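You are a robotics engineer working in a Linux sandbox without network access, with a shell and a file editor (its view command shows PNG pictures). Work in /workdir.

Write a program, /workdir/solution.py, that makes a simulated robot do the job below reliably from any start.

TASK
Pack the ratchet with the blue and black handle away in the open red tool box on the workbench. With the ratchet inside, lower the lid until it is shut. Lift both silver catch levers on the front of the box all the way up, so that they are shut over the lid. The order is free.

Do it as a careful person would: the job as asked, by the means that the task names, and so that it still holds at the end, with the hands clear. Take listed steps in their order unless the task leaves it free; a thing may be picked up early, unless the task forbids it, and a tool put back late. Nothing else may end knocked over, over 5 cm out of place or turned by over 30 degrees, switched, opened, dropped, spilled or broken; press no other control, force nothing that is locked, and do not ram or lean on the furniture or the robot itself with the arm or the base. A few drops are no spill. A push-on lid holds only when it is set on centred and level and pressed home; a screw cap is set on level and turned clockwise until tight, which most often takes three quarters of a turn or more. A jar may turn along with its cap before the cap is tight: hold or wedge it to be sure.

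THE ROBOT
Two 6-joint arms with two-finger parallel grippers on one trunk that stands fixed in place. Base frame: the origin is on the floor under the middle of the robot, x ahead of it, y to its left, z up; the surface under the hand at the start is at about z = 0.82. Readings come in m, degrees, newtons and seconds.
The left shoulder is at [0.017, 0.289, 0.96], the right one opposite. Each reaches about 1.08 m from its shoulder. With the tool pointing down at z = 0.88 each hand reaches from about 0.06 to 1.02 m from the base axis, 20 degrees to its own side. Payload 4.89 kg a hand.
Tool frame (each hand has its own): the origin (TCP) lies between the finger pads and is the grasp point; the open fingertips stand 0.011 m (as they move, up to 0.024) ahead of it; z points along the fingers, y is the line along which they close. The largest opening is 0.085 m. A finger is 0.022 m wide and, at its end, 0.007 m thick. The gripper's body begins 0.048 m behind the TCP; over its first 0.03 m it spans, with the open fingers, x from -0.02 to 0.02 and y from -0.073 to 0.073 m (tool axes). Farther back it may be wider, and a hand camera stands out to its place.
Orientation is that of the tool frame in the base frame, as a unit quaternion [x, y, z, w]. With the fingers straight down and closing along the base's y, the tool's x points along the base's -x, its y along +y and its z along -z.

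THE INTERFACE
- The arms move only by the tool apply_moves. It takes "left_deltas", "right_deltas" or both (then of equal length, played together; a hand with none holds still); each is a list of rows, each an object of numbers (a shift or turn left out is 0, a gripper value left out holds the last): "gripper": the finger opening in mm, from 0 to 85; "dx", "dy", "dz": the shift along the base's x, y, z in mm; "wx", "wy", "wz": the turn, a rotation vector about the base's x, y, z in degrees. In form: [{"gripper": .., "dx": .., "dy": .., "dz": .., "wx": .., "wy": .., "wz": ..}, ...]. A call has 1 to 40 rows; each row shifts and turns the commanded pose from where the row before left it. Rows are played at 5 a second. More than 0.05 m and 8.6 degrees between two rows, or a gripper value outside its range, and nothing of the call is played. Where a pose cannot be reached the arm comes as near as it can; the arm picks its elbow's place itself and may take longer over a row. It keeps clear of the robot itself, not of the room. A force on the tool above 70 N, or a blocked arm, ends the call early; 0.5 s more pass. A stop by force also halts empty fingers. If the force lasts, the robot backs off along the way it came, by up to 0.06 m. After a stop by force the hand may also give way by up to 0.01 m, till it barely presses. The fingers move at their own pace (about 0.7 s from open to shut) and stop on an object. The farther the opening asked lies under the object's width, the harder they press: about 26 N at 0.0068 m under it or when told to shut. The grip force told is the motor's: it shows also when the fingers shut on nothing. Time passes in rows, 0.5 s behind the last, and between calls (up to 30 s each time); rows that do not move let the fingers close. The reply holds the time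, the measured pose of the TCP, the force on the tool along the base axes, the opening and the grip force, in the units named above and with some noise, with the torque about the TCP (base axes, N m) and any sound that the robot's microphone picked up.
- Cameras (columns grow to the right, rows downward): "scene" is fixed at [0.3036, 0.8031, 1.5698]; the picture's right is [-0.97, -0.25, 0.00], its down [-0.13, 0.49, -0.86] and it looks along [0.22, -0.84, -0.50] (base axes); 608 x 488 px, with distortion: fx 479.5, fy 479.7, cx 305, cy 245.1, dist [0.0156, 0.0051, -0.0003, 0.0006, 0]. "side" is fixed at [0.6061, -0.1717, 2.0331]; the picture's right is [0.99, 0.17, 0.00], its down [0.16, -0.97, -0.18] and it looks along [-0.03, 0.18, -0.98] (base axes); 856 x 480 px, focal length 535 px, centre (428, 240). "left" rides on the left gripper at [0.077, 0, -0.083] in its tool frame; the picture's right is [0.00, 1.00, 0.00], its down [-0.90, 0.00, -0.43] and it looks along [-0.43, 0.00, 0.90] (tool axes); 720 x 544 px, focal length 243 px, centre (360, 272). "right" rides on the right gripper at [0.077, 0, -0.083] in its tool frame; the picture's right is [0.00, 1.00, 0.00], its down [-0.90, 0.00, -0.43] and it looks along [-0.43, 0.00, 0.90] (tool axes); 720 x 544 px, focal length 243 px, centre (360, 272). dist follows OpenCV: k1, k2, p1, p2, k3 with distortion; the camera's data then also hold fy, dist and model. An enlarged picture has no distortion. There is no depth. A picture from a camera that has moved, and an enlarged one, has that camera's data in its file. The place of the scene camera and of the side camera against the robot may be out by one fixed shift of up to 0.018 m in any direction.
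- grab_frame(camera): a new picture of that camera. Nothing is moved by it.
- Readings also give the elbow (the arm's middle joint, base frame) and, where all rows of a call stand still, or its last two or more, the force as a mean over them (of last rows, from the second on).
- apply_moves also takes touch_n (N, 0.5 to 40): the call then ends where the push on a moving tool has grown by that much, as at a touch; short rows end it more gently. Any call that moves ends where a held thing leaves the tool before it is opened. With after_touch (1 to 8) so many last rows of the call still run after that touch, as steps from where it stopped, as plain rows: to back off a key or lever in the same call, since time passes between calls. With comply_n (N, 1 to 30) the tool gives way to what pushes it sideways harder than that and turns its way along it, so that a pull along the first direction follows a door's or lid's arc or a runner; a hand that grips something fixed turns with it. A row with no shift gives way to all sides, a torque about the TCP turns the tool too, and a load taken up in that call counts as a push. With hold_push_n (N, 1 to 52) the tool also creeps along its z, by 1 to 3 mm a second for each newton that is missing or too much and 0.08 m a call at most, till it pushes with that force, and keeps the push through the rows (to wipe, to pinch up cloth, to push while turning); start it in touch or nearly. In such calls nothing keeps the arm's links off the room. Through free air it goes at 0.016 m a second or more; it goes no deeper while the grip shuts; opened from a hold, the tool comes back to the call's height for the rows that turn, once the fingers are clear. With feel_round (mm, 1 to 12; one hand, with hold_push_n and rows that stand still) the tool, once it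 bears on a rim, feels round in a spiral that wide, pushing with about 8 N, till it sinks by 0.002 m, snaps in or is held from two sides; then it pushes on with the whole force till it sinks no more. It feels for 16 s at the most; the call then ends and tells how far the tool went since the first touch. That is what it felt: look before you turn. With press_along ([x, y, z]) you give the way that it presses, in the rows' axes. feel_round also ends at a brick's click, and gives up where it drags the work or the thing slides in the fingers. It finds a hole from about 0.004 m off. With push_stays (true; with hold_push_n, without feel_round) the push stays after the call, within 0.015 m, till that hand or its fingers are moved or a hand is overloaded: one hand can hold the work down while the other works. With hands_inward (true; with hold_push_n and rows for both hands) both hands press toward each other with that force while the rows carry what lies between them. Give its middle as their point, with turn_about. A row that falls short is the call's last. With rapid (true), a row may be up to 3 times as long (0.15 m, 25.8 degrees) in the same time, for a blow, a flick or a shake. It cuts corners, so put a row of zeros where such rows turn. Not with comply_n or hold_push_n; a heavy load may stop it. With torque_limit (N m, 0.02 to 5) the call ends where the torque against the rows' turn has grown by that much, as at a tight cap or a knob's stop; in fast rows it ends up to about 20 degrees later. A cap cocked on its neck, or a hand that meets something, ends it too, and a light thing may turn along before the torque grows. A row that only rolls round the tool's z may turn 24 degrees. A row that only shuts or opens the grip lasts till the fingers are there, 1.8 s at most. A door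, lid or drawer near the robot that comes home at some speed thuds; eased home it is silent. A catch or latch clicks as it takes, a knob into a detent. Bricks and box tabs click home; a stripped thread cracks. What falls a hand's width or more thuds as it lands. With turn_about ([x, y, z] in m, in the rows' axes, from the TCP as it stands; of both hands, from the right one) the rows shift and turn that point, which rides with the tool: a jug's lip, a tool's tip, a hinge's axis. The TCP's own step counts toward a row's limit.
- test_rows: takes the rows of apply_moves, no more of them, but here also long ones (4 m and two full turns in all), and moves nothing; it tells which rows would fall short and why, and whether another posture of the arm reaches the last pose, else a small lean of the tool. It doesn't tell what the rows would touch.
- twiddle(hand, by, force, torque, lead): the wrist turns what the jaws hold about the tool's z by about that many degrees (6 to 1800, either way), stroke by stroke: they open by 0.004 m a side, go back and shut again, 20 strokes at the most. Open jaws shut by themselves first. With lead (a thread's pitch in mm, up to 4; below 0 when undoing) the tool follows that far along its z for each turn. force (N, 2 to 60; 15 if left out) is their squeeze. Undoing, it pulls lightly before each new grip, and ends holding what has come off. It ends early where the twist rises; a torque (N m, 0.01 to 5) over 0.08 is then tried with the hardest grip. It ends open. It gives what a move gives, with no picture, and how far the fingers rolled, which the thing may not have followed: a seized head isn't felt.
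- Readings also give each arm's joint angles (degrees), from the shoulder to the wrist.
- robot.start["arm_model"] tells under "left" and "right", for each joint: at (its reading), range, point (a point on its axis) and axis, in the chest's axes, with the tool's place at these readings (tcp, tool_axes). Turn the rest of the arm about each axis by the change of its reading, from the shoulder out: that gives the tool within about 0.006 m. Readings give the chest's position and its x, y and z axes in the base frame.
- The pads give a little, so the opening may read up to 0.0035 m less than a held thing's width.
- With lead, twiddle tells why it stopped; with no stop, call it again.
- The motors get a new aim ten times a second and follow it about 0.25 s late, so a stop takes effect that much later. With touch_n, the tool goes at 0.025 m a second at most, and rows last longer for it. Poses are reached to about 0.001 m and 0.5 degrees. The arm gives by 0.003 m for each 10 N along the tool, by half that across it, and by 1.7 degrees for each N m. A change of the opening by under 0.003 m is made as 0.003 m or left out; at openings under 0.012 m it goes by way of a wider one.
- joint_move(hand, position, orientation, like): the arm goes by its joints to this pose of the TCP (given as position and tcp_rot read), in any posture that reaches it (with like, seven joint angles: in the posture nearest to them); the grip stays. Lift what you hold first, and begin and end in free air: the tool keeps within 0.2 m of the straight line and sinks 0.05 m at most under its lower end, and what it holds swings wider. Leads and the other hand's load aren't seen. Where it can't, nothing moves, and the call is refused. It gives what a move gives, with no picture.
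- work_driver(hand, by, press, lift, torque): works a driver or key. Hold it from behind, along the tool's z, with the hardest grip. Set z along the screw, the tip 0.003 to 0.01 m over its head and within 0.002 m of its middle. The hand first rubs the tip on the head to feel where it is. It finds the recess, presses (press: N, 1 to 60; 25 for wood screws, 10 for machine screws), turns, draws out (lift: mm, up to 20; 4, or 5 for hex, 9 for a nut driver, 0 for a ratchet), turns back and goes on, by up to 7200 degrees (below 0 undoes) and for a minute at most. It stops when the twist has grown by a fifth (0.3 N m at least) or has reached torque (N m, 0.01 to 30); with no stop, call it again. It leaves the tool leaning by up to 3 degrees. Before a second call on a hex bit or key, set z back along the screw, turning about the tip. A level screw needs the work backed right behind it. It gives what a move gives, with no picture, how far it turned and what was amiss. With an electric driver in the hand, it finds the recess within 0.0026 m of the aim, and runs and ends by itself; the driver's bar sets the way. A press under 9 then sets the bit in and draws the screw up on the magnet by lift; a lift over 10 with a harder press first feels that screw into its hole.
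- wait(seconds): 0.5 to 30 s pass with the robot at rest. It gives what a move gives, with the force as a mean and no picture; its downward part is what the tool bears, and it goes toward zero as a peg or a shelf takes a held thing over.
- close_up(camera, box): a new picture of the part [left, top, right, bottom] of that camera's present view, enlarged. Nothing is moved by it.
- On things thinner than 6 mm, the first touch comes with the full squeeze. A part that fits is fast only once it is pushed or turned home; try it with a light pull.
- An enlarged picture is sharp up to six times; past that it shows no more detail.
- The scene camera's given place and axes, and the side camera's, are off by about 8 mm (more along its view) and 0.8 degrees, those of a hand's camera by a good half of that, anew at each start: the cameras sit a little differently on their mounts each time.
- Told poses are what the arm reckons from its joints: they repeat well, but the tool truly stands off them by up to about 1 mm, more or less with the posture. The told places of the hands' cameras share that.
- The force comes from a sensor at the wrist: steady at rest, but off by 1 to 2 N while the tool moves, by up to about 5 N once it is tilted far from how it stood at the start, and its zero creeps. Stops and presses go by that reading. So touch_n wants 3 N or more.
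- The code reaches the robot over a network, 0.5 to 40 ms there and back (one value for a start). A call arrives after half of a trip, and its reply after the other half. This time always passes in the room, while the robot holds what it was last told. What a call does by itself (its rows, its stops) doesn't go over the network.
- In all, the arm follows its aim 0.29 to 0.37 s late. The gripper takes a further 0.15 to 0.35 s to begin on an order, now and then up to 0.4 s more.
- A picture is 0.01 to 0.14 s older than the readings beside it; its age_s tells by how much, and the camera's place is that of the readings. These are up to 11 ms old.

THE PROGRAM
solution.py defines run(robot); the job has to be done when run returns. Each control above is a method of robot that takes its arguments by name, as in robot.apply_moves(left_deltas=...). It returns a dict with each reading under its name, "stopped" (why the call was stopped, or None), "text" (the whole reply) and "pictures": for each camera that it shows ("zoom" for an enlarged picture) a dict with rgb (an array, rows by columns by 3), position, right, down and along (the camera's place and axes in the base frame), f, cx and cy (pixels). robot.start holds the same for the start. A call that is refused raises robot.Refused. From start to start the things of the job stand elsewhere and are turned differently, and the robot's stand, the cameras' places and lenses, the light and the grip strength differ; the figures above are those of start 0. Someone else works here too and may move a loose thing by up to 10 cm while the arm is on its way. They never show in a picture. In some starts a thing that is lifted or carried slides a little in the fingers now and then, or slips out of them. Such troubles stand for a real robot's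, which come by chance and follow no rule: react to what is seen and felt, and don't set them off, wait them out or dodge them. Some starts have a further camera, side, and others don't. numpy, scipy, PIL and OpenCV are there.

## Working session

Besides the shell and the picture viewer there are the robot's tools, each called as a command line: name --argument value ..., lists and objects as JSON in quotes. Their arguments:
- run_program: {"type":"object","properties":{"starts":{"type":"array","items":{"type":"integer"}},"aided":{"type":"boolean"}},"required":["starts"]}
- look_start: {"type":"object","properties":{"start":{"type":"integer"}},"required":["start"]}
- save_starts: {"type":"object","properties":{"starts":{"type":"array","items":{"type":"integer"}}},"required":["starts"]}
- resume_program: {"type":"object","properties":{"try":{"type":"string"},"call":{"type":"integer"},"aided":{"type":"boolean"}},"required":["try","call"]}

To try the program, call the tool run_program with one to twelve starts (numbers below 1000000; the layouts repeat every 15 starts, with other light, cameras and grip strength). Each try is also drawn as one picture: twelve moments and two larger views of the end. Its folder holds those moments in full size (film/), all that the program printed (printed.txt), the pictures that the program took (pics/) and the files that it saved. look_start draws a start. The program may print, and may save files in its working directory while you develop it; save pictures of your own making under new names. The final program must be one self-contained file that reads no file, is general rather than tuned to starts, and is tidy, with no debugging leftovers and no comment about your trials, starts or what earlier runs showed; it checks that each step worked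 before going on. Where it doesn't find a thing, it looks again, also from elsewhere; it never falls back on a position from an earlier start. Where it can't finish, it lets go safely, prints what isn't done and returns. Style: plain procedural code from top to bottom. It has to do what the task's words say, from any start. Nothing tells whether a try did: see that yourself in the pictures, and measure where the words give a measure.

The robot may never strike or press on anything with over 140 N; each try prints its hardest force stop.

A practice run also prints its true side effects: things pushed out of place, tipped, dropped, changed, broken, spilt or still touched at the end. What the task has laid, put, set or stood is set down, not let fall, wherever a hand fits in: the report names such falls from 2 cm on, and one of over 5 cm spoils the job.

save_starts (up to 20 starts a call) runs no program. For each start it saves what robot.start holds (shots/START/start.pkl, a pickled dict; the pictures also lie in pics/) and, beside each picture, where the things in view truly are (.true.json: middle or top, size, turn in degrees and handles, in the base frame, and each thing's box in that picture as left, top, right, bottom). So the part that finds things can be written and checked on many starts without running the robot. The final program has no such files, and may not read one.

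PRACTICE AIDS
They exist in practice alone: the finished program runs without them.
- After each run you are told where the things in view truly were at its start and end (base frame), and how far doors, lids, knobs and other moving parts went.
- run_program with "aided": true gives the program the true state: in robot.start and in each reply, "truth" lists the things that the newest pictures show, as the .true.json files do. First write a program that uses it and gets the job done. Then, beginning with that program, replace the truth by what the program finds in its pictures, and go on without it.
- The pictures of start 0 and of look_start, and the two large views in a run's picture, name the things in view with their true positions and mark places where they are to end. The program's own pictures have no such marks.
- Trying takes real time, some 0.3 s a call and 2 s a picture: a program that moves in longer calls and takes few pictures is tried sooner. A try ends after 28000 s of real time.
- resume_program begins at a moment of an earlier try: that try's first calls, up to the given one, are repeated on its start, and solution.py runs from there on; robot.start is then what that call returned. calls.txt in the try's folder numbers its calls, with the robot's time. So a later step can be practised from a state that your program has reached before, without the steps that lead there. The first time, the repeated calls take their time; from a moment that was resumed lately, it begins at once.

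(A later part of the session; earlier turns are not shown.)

View /workdir/view/m_side_0.png

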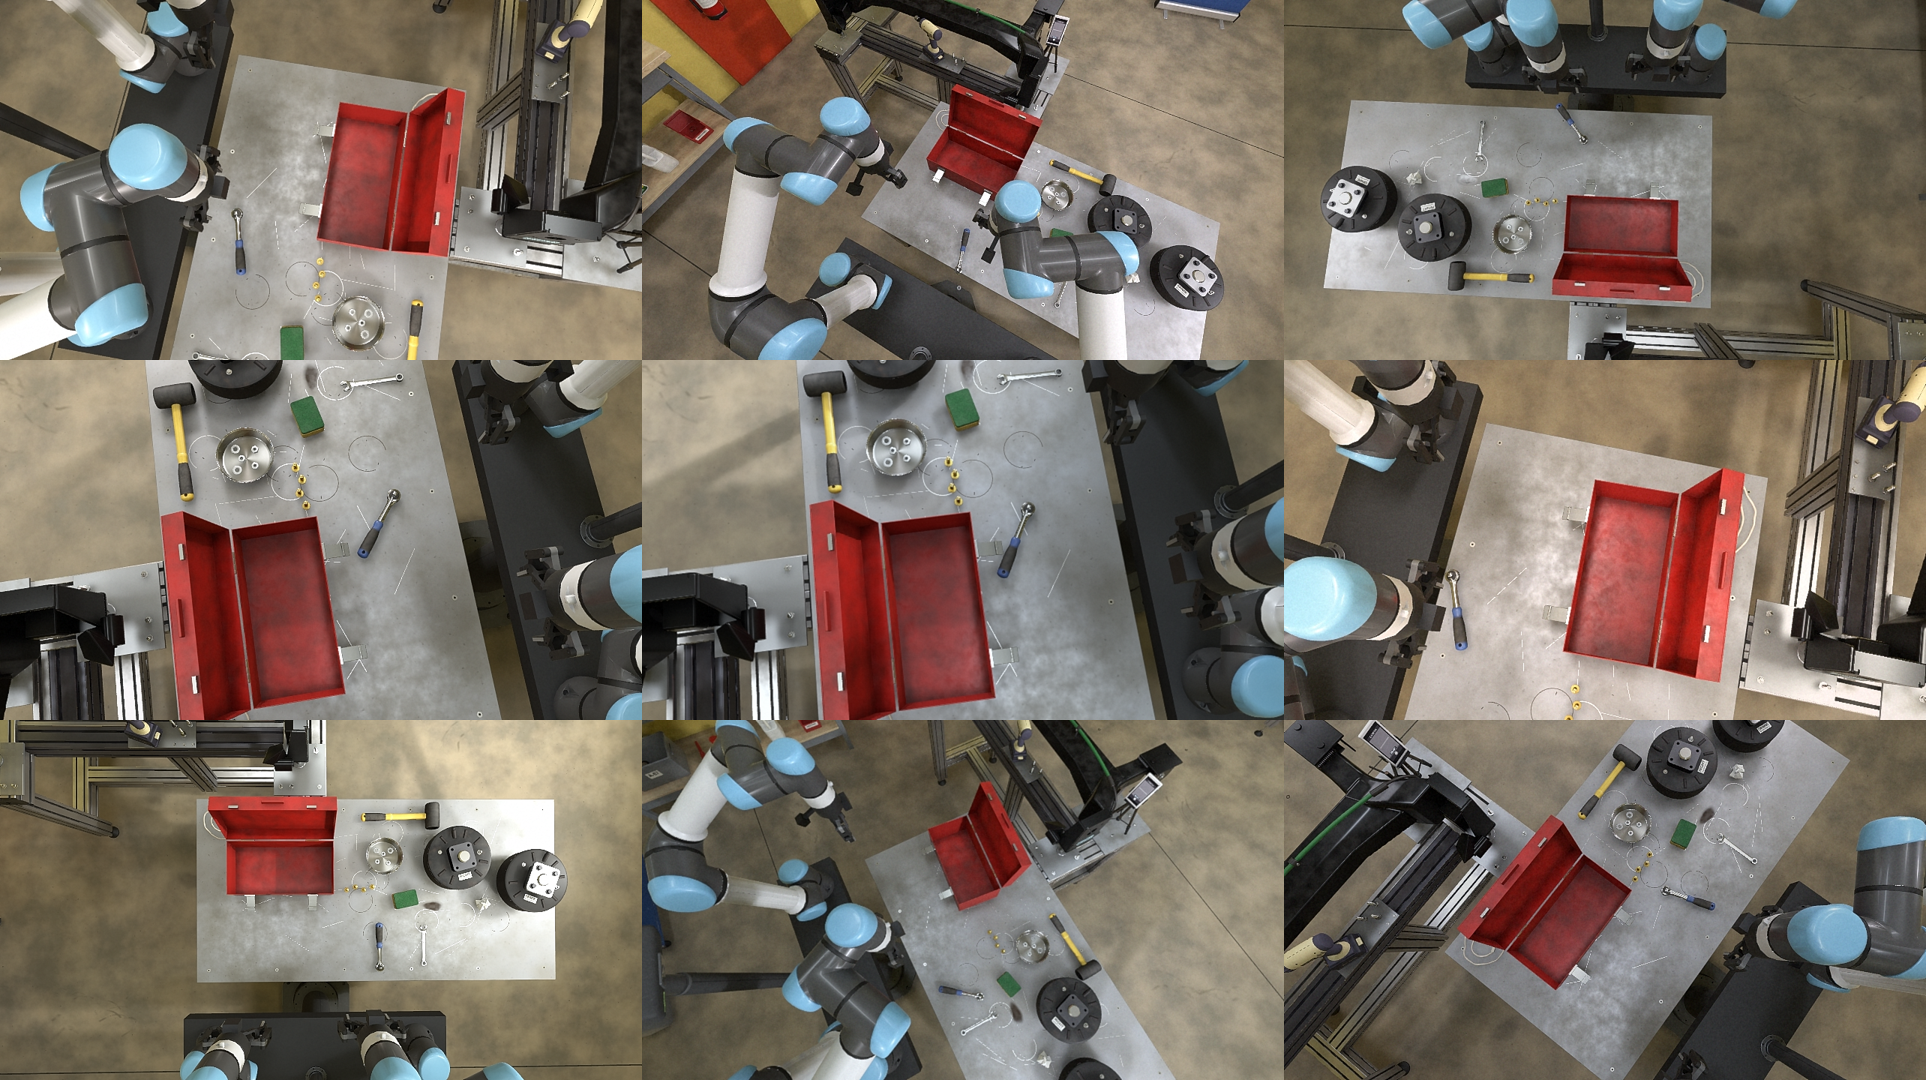

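View /workdir/view/m_right_0.png

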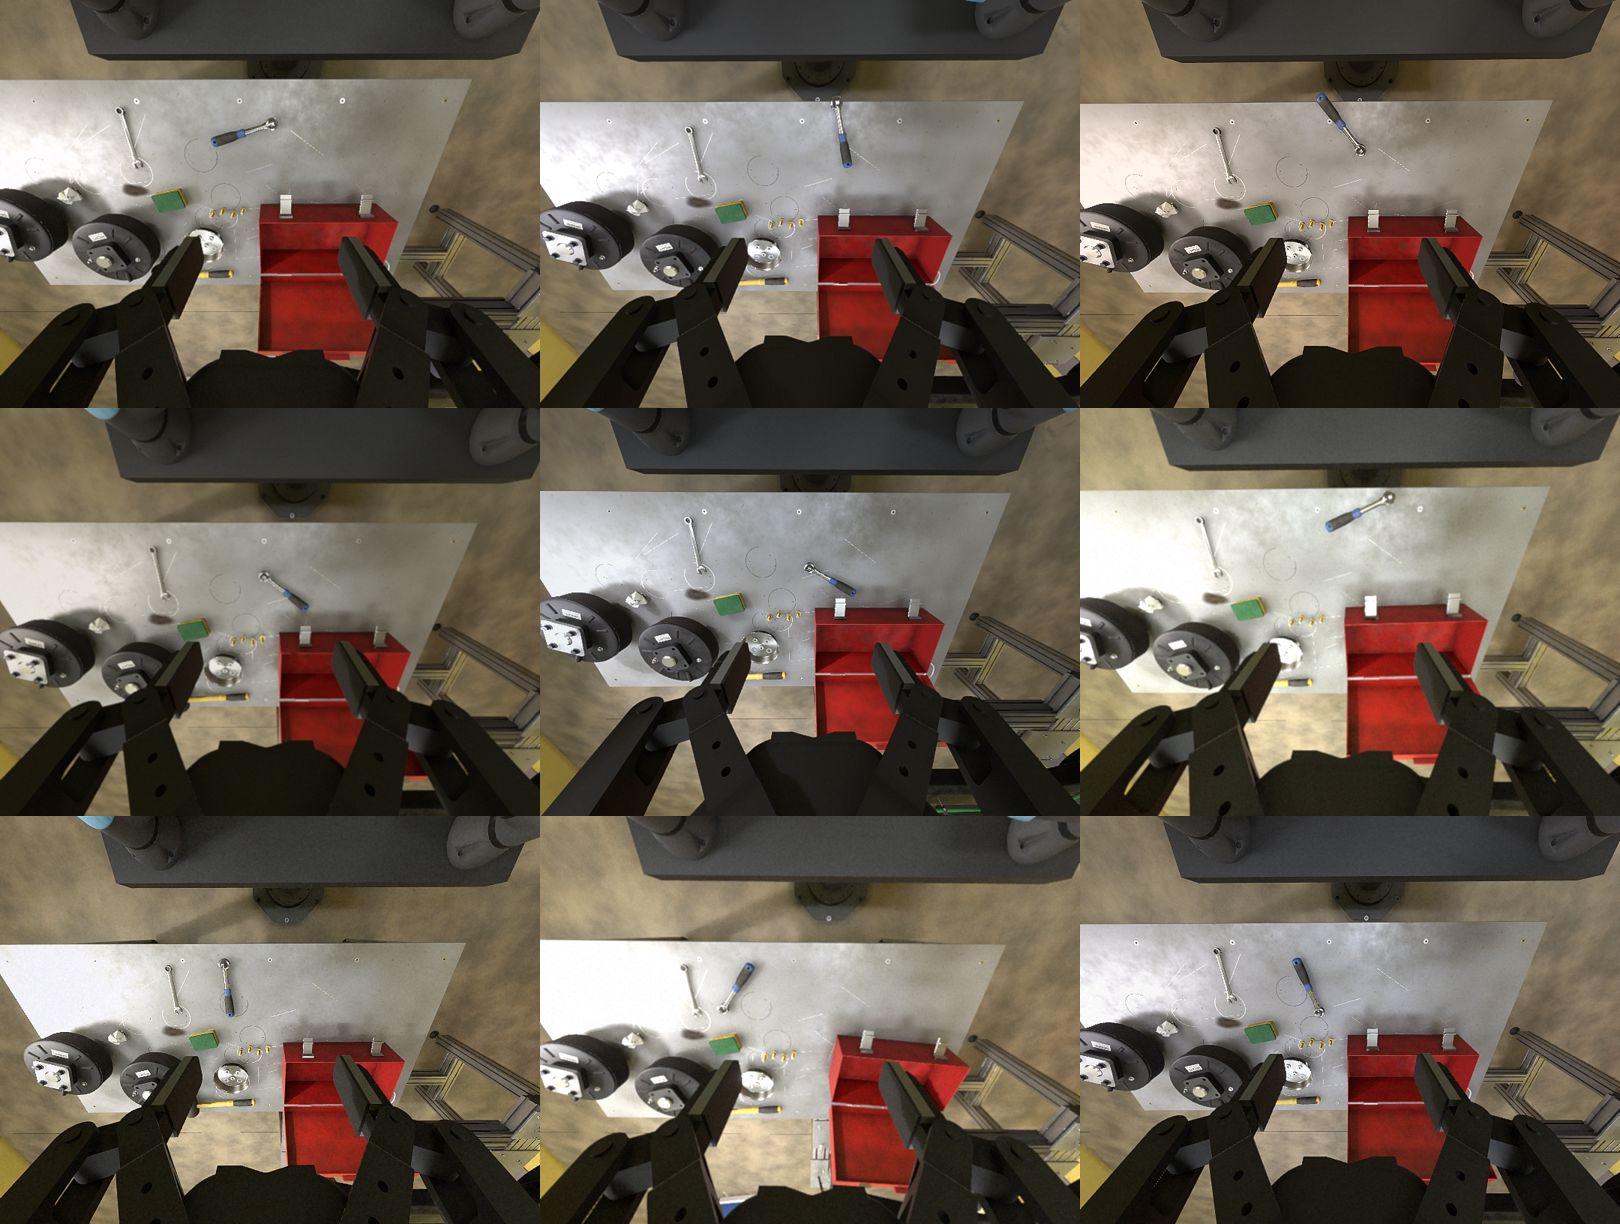

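View /workdir/view/m_scene_0.png

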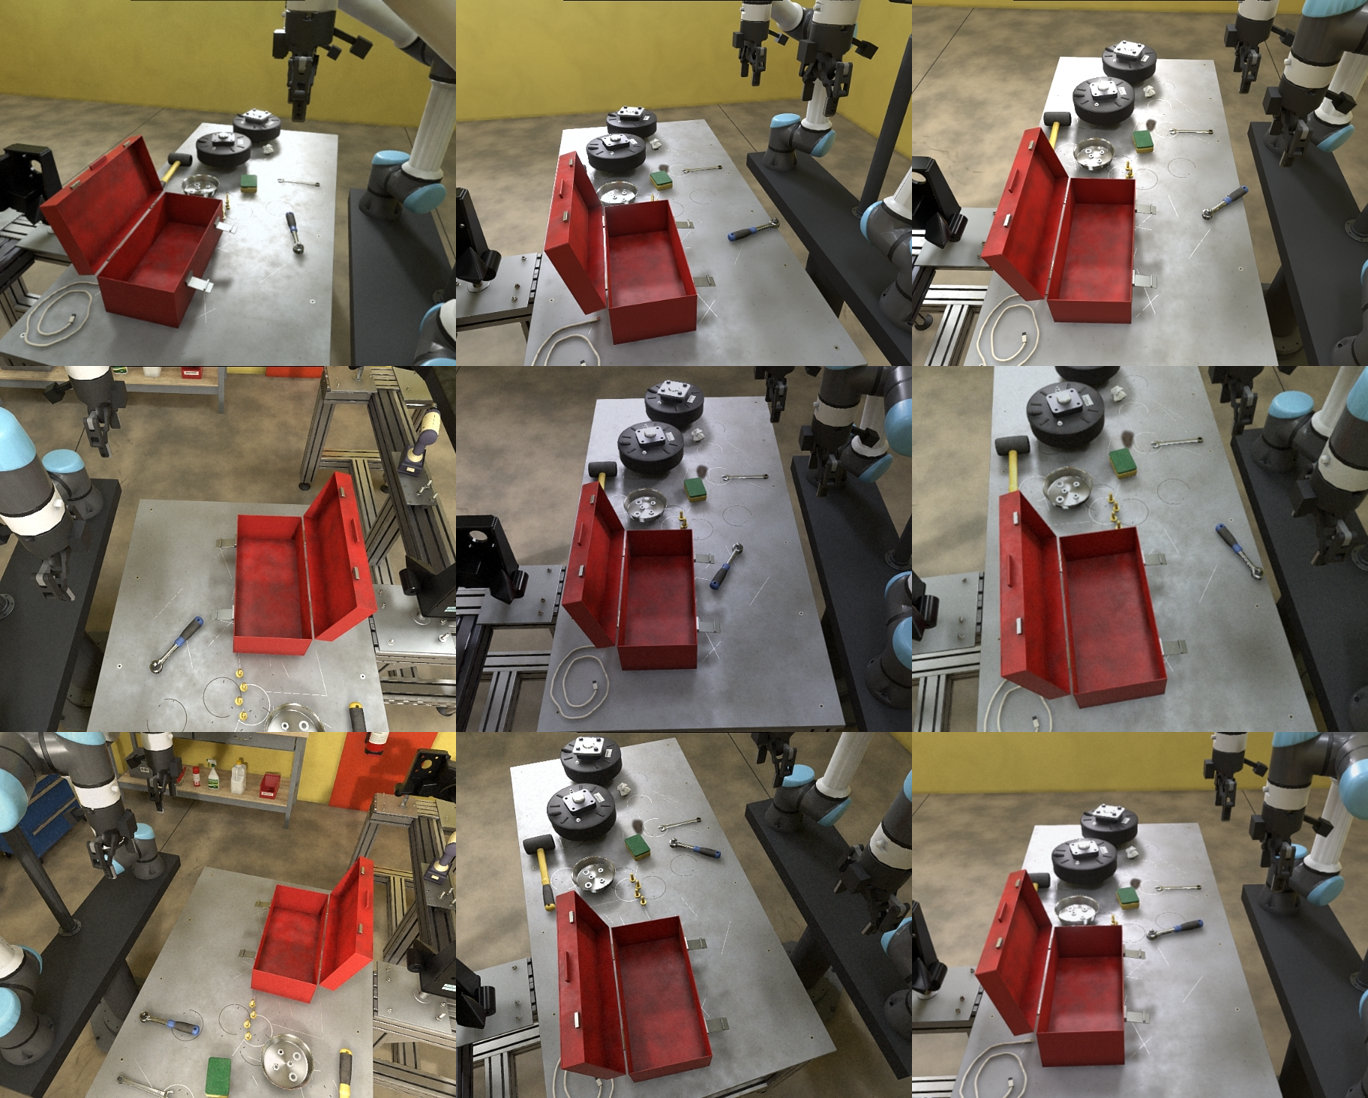

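```bash
mkdir -p /workdir/dev && cd /workdir && cat > dev/base.py <<'EOF'
import numpy as np, cv2, pickle
from scipy.spatial.transform import Rotation as Rot
DOWN = Rot.from_quat([0, 1, 0, 0])
def ori(yaw=0, lean=0, roll=0):
    return Rot.from_euler('z', yaw, degrees=True) * Rot.from_euler('y', -lean, degrees=True) * DOWN * Rot.from_euler('z', roll, degrees=True)
def pose(r, h):
    return np.array(r[h + '_position'], float), Rot.from_quat(r[h + '_tcp_rot'])
def rows_through(p, R, way, step=0.04, turn=7.0, grip=None):
    rows = []
    for q, Q in way:
        q = np.array(q, float)
        w = (Q * R.inv()).as_rotvec(degrees=True)
        n = max(1, int(np.ceil(max(np.linalg.norm(q - p) / step, np.linalg.norm(w) / turn) - 1e-6)))
        d = (q - p) * 1000 / n
        for i in range(n):
            row = dict(dx=d[0], dy=d[1], dz=d[2], wx=w[0] / n, wy=w[1] / n, wz=w[2] / n)
            row = {k: float(v) for k, v in row.items()}
            if grip is not None: row['gripper'] = grip
            rows.append(row)
        p, R = q, Q
    return rows
def go(robot, S, h, way, step=0.04, turn=7.0, grip=None, **kw):
    p, R = pose(S['r'], h)
    rows = rows_through(p, R, way, step, turn, grip)
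    for i in range(0, len(rows), 40):
        S['r'] = robot.apply_moves(**{h + '_deltas': rows[i:i + 40]}, **kw)
        if S['r']['stopped']:
            print('stopped', S['r']['stopped']); break
    p, R = pose(S['r'], h)
    print(h, 'at', p.round(4), 'err', ((p - way[-1][0]) * 1000).round(1), round(np.degrees((R * way[-1][1].inv()).magnitude()), 2), 'F', S['r'][h + '_force'], 'J', S['r'][h + '_joint angles'], 'open', S['r'][h + '_opening'], 't', S['r']['t'])
    return S['r']
EOF
cat dev/base.py > solution.py; cat >> solution.py <<'EOF'
def run(robot):
    S = dict(r=robot.start)
    print(robot.start.get('truth'))
    r = go(robot, S, 'right', [((0.35, -0.35, 1.25), ori())])
    print(r['text']); print(r.keys(), r['pictures'].keys())
    r = robot.close_up(camera='scene', box=[40, 170, 340, 450]); print(r['text'], r.keys(), {k:v for k,v in r['pictures']['zoom'].items() if k!='rgb'}, r['pictures']['zoom']['rgb'].shape)
    robot.close_up(camera='scene', box=[230, 340, 310, 410])
    robot.close_up(camera='scene', box=[70, 170, 210, 280])
    r = go(robot, S, 'left', [((0.55, 0.2, 1.15), ori())])
    robot.grab_frame(camera='left')
    r = go(robot, S, 'left', [((0.50, 0.2, 1.00), ori())])
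    robot.grab_frame(camera='left')
    robot.close_up(camera='left', box=[260, 130, 460, 330])
    r = go(robot, S, 'left', [((0.45, 0.2, 1.05), ori(0,30))])
    robot.grab_frame(camera='left')
    r = go(robot, S, 'left', [((0.5, 0.38, 1.1), ori(0,0)), ((0.55, 0.33, 1.0), ori(-90,20))])
    robot.grab_frame(camera='left')
    robot.close_up(camera='left', box=[260, 130, 460, 330])
    r = go(robot, S, 'left', [((0.55, 0.33, 1.25), ori(-90,0)), ((0.6, 0.2, 1.25), ori(0,0)), ((0.80, 0.1, 1.22), ori(0,10))])
    robot.grab_frame(camera='left')
    r = go(robot, S, 'left', [((0.78, 0.25, 1.22), ori(-45,20)),((0.83, 0.34, 1.2), ori(-90,30))])
    robot.grab_frame(camera='left')
    r = go(robot, S, 'right', [((0.38, -0.18, 1.0), ori())])
    robot.grab_frame(camera='right')
    robot.close_up(camera='right', box=[200, 60, 520, 300])
EOF
```

```text
(no output)
```

run_program --starts '[0]' --aided true

```text
start 0: the program ran to its end; ended at 24 s after 21 calls; force stops 0; side effects: none; picture: runs/002_start0/film.png
truly, at the start (base frame, m): ratchet middle [0.35, -0.161, 0.836], turned 106.0 degrees; tool box top [0.68, 0.08, 0.822], turned 90.0 degrees; tool box lid middle [0.851, 0.08, 1.037], turned to 105.0 degrees (shut 0.0, open 105.0); left tool box catch middle [0.553, 0.2, 0.902], turned to 100.0 degrees (shut 0.0, open 100.0); right tool box catch middle [0.553, -0.04, 0.902], turned to 100.0 degrees (shut 0.0, open 100.0)
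truly, at the end (base frame, m): ratchet middle [0.35, -0.161, 0.836], turned 106.0 degrees; tool box top [0.68, 0.08, 0.822], turned 90.0 degrees; tool box lid middle [0.851, 0.08, 1.037], turned to 105.0 degrees (shut 0.0, open 105.0); left tool box catch middle [0.553, 0.2, 0.902], turned to 100.0 degrees (shut 0.0, open 100.0); right tool box catch middle [0.553, -0.04, 0.902], turned to 100.0 degrees (shut 0.0, open 100.0); yellow flange bolt middle [0.6, -0.18, 0.84], turned -90.0 degrees; yellow flange bolt middle [0.6, -0.25, 0.84], turned -16.0 degrees; yellow flange bolt middle [0.612, -0.215, 0.84], turned -53.0 degrees; yellow flange bolt middle [0.612, -0.285, 0.84], turned 21.0 degrees; sponge middle [0.56, -0.42, 0.836]; 13 mm spanner middle [0.37, -0.5, 0.824], turned 0.0 degrees; white cable's coupler middle [0.847, 0.322, 0.824], turned -74.0 degrees; white cable middle [0.89, 0.31, 0.823]; nut middle [0.715, -0.305, 0.838], turned -80.0 degrees; nut middle [0.71, -0.35, 0.838], turned -50.0 degrees; steel parts dish middle [0.735, -0.33, 0.841], turned -85.0 degrees
truly, parts that move: tool box lid turns from 0 (shut) to 105 (open) degrees: 105 at the start, 105 to 105 on the way, 105 at the end; left tool box catch turns from 0 (shut) to 100 (open) degrees: 100 at the start, 100 to 100 on the way, 100 at the end; right tool box catch turns from 0 (shut) to 100 (open) degrees: 100 at the start, 100 to 100 on the way, 100 at the end
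01]
left_force: [-0.2, -0.1, 0.1]
left_torque: [0.04, -0.01, -0.01]
left_opening: 0.0851
left_gripper_force: 0.0
left_joint angles: [18.3, -10.3, 0.0, 63.9, 53.7, 90.1, 18.1]
left_elbow: [-0.0141, 0.4369, 1.3779]
right_position: [0.3493, -0.3495, 1.2498]
right_tcp_rot: [0.0, 1.0, 0.003, 0.001]
right_force: [0.1, 0.2, 0.1]
right_torque: [-0.03, 0.03, 0.0]
right_opening: 0.0851
right_gripper_force: 0.1
right_joint angles: [-13.3, -27.3, 0.0, 94.1, 66.8, 89.7, -13.3]
right_elbow: [-0.1278, -0.368, 1.3379]
right joints allow a turn about the tool's z of: [180.0, -160.0]
chest position: [-0.0002, -0.0001, 0.96]
chest axes: [[1.0, -0.0001, 0.0001], [0.0001, 1.0, 0.0], [-0.0001, 0.0, 1.0]]
dict_keys(['stopped', 'text', 't', 'left_position', 'left_tcp_rot', 'left_force', 'left_torque', 'left_opening', 'left_gripper_force', 'left_joint angles', 'left_elbow', 'right_position', 'right_tcp_rot', 'right_force', 'right_torque', 'right_opening', 'right_gripper_force', 'right_joint angles', 'right_elbow', "right joints allow a turn about the tool's z of", 'chest position', 'chest axes', 'truth', 'pictures']) dict_keys([])
1.74 times; it has an f, cx and cy of its own dict_keys(['stopped', 'text', '1.74 times; it has an f, cx and cy of its own', 'truth', 'pictures']) {'position': array([0.3036, 0.8031, 1.5698]), 'right': array([-0.9677, -0.252 ,  0.    ]), 'down': array([-0.1265,  0.4858, -0.8649]), 'along': array([ 0.218 , -0.8369, -0.502 ]), 'f': 835.3, 'cx': 503.2, 'cy': 130.5, 'age_s': 0.032} (486, 608, 3)
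left at [0.5498 0.2003 1.1499] err [-0.2  0.3 -0.1] 0.28 F [0.1, 0.5, -0.1] J [9.8, 3.9, 0.0, 84.9, 88.6, 90.1, 9.6] open 0.0851 t 4.4
left at [0.5    0.2    1.0004] err [0.  0.  0.4] 0.38 F [0.0, 0.3, 0.3] J [10.8, 1.1, 0.0, 110.2, 111.4, 90.2, 11.2] open 0.0851 t 5.9
left at [0.4499 0.2    1.0503] err [-0.1  0.   0.3] 0.12 F [-0.6, 0.0, -0.2] J [16.5, -17.5, 0.0, 130.6, 142.2, 98.1, 14.4] open 0.0851 t 7.6
left at [0.5509 0.3292 1.0001] err [ 0.9 -0.8  0.1] 0.33 F [-0.5, 0.2, 0.0] J [-14.8, 1.4, 0.0, 110.8, 106.8, 70.9, -105.9] open 0.0851 t 12.0
left at [0.7987 0.0996 1.22  ] err [-1.3 -0.4  0. ] 0.24 F [-0.3, -0.2, 0.0] J [14.6, 48.6, 0.0, 10.7, 69.2, 92.6, 14.5] open 0.0851 t 17.9
left at [0.8303 0.3408 1.2003] err [0.3 0.8 0.3] 0.2 F [-0.3, -0.6, -0.8] J [-13.1, 45.9, 0.0, 18.9, 57.6, 60.9, -104.8] open 0.0851 t 21.3
right at [ 0.3797 -0.1802  1.0009] err [-0.3 -0.2  0.9] 0.26 F [0.4, -0.2, 0.3] J [17.3, -12.5, 0.0, 122.1, 109.5, 90.1, 17.3] open 0.0851 t 23.6
```

```bash
cd /workdir; ls runs/002_start0 runs/002_start0/pics; cat runs/002_start0/calls.txt | cut -c1-200
```

```text
runs/002_start0:
calls.txt
film
film.png
pics
printed.txt
solution.py

runs/002_start0/pics:
000_left.json
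000_left.png
000_right.json
000_right.png
000_scene.json
000_scene.png
000_side.json
000_side.png
002_zoom.json
002_zoom.png
003_zoom.json
003_zoom.png
004_zoom.json
004_zoom.png
006_left.json
006_left.png
009_left.json
009_left.png
010_zoom.json
010_zoom.png
012_left.json
012_left.png
015_left.json
015_left.png
016_zoom.json
016_zoom.png
019_left.json
019_left.png
021_left.json
021_left.png
024_right.json
024_right.png
025_zoom.json
025_zoom.png
1 2.1 s apply_moves
2 2.2 s close_up
3 2.2 s close_up
4 2.2 s close_up
5 4.4 s apply_moves
6 4.4 s grab_frame
7 5.9 s apply_moves
8 5.9 s grab_frame
9 5.9 s close_up
10 7.6 s apply_moves
11 7.6 s grab_frame
12 12.0 s apply_moves
13 12.0 s grab_frame
14 12.0 s close_up
15 17.9 s apply_moves
16 17.9 s grab_frame
17 21.3 s apply_moves
18 21.3 s grab_frame
19 23.6 s apply_moves
20 23.6 s grab_frame
21 23.6 s close_up
```

```bash
cd /workdir; cat > dev/mont.py <<'EOF'
import sys
from PIL import Image, ImageDraw
out, cols, w = sys.argv[1], int(sys.argv[2]), int(sys.argv[3])
fs = sys.argv[4:]
ims = [Image.open(f).convert('RGB') for f in fs]
h = int(w * max(i.height / i.width for i in ims))
M = Image.new('RGB', (cols * w, ((len(ims) + cols - 1) // cols) * h))
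for k, (i, f) in enumerate(zip(ims, fs)):
    i = i.resize((w, int(w * i.height / i.width)), Image.LANCZOS)
    ImageDraw.Draw(i).text((3, 3), f[-34:], fill=(0, 255, 0))
    M.paste(i, ((k % cols) * w, (k // cols) * h))
M.save(out)
EOF
cd runs/002_start0/pics; python3 /workdir/dev/mont.py /workdir/view/a.png 3 600 002_zoom.png 003_zoom.png 004_zoom.png 010_zoom.png 016_zoom.png 025_zoom.png;  python3 /workdir/dev/mont.py /workdir/view/b.png 3 640 006_left.png 009_left.png 012_left.png 015_left.png 019_left.png 021_left.png
```

```text
(no output)
```

View /workdir/view/a.png

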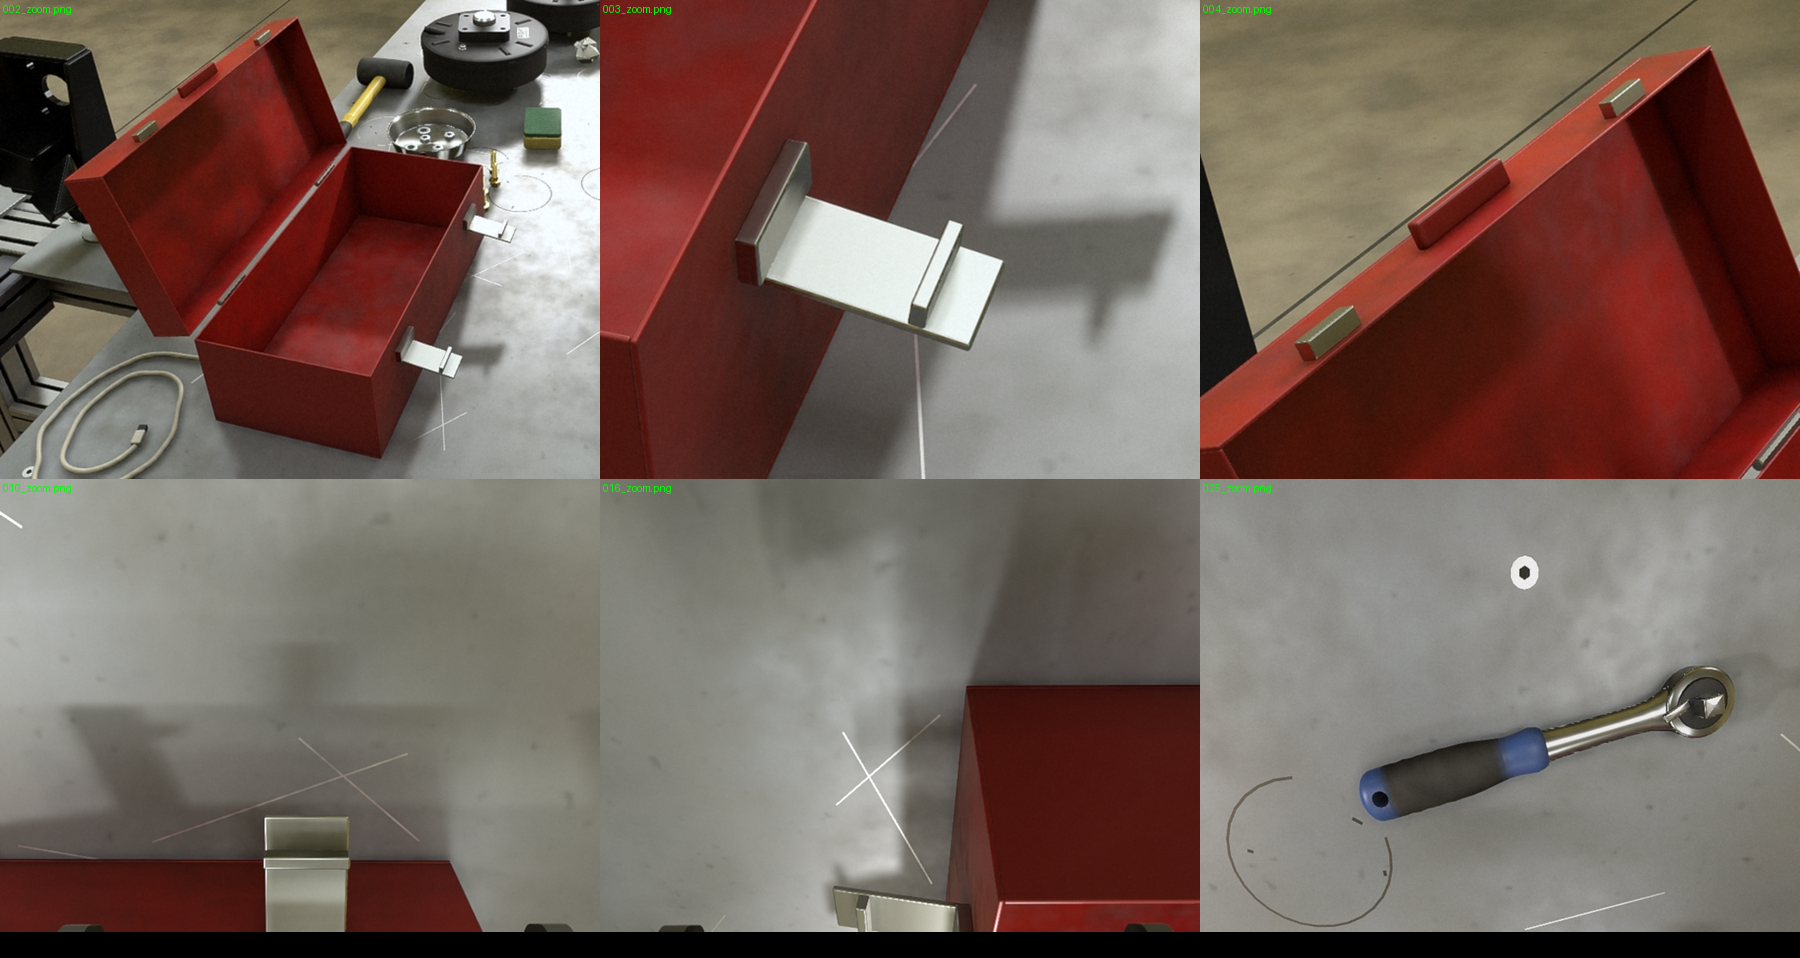

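View /workdir/view/b.png

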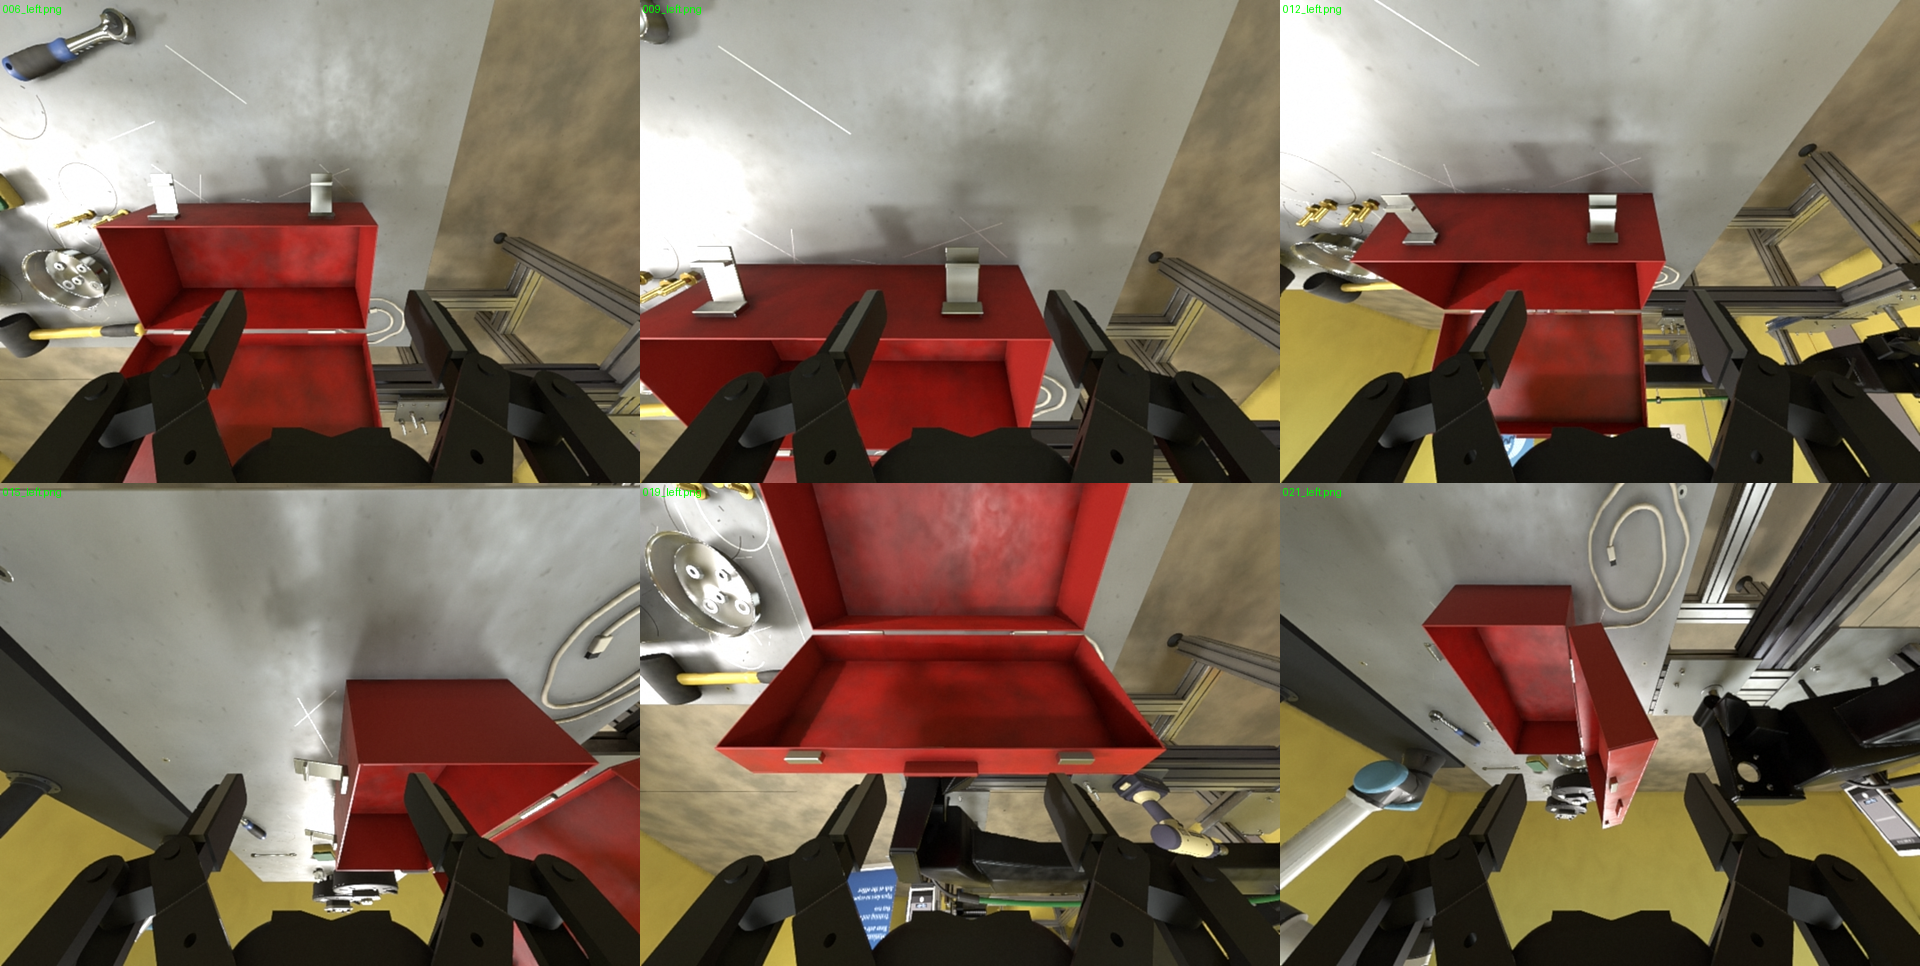

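```bash
cd /workdir; cat > dev/geo.py <<'EOF'
import numpy as np, cv2, json
from scipy.spatial.transform import Rotation as Rot
def load(path):
    c = json.load(open(path + '.json'))
    for k in ('position', 'right', 'down', 'along'): c[k] = np.array(c[k], float)
    c['rgb'] = cv2.imread(path + '.png')[:, :, ::-1].copy()
    return c
def proj(c, P):
    d = np.asarray(P, float) - c['position']
    z = d @ c['along']
    x, y = d @ c['right'] / z, d @ c['down'] / z
    if 'dist' in c:
        k1, k2, p1, p2, k3 = c['dist']; r2 = x * x + y * y; s = 1 + k1 * r2 + k2 * r2 ** 2 + k3 * r2 ** 3
        x, y = x * s + 2 * p1 * x * y + p2 * (r2 + 2 * x * x), y * s + p1 * (r2 + 2 * y * y) + 2 * p2 * x * y
    return np.stack([c['cx'] + c['f'] * x, c['cy'] + c.get('fy', c['f']) * y], -1)
def cuboid(lo, hi):
    C = np.array([[x, y, z] for x in (lo[0], hi[0]) for y in (lo[1], hi[1]) for z in (lo[2], hi[2])], float)
    return np.array([[C[i], C[j]] for i in range(8) for j in range(i) if bin(i ^ j).count('1') == 1])
def turn(E, pivot, ang):
    R = Rot.from_euler('y', ang, degrees=True).as_matrix()
    return (E - pivot) @ R.T + pivot
def model(lid=105, c=100):
    E = [cuboid((-.1, -.2, 0), (.1, .2, .125))]
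    H = np.array([.103, 0, .125])
    E.append(turn(cuboid((-.1, -.2, .125), (.1, .2, .17)), H, lid))
    E.append(turn(cuboid((-.118, -.035, .1445), (-.1, .035, .1505)), H, lid))
    for y in (-.12, .12):
        E.append(turn(cuboid((-.111, y - .016, .092), (-.108, y + .016, .154)), np.array([-.1035, 0, .092]), -c))
    return np.concatenate(E)
def draw(c, E, s=2, col=(0, 255, 0)):
    im = cv2.resize(c['rgb'], None, fx=s, fy=s, interpolation=cv2.INTER_CUBIC)
    for e in E:
        if ((e - c['position']) @ c['along']).min() < .02: continue
        u = proj(c, e) * s - .5
        cv2.line(im, tuple(np.round(u[0] * 16).astype(int)), tuple(np.round(u[1] * 16).astype(int)), col, 1, cv2.LINE_AA, 4)
    return im
EOF
python3 - <<'EOF'
import sys; sys.path.insert(0,'dev')
from geo import *
E = model() + [.68,.08,.82]
ims=[]
for n,(x0,y0) in [('006_left',(60,130)),('019_left',(70,50)),('021_left',(100,60)),('015_left',(260,150))]:
    c=load('runs/002_start0/pics/'+n)
    ims.append(draw(c,E)[2*y0:2*y0+680,2*x0:2*x0+900])
cv2.imwrite('view/a.png',np.vstack([np.hstack(ims[:2]),np.hstack(ims[2:])])[:,:,::-1])
EOF
```

```text
(no output)
```

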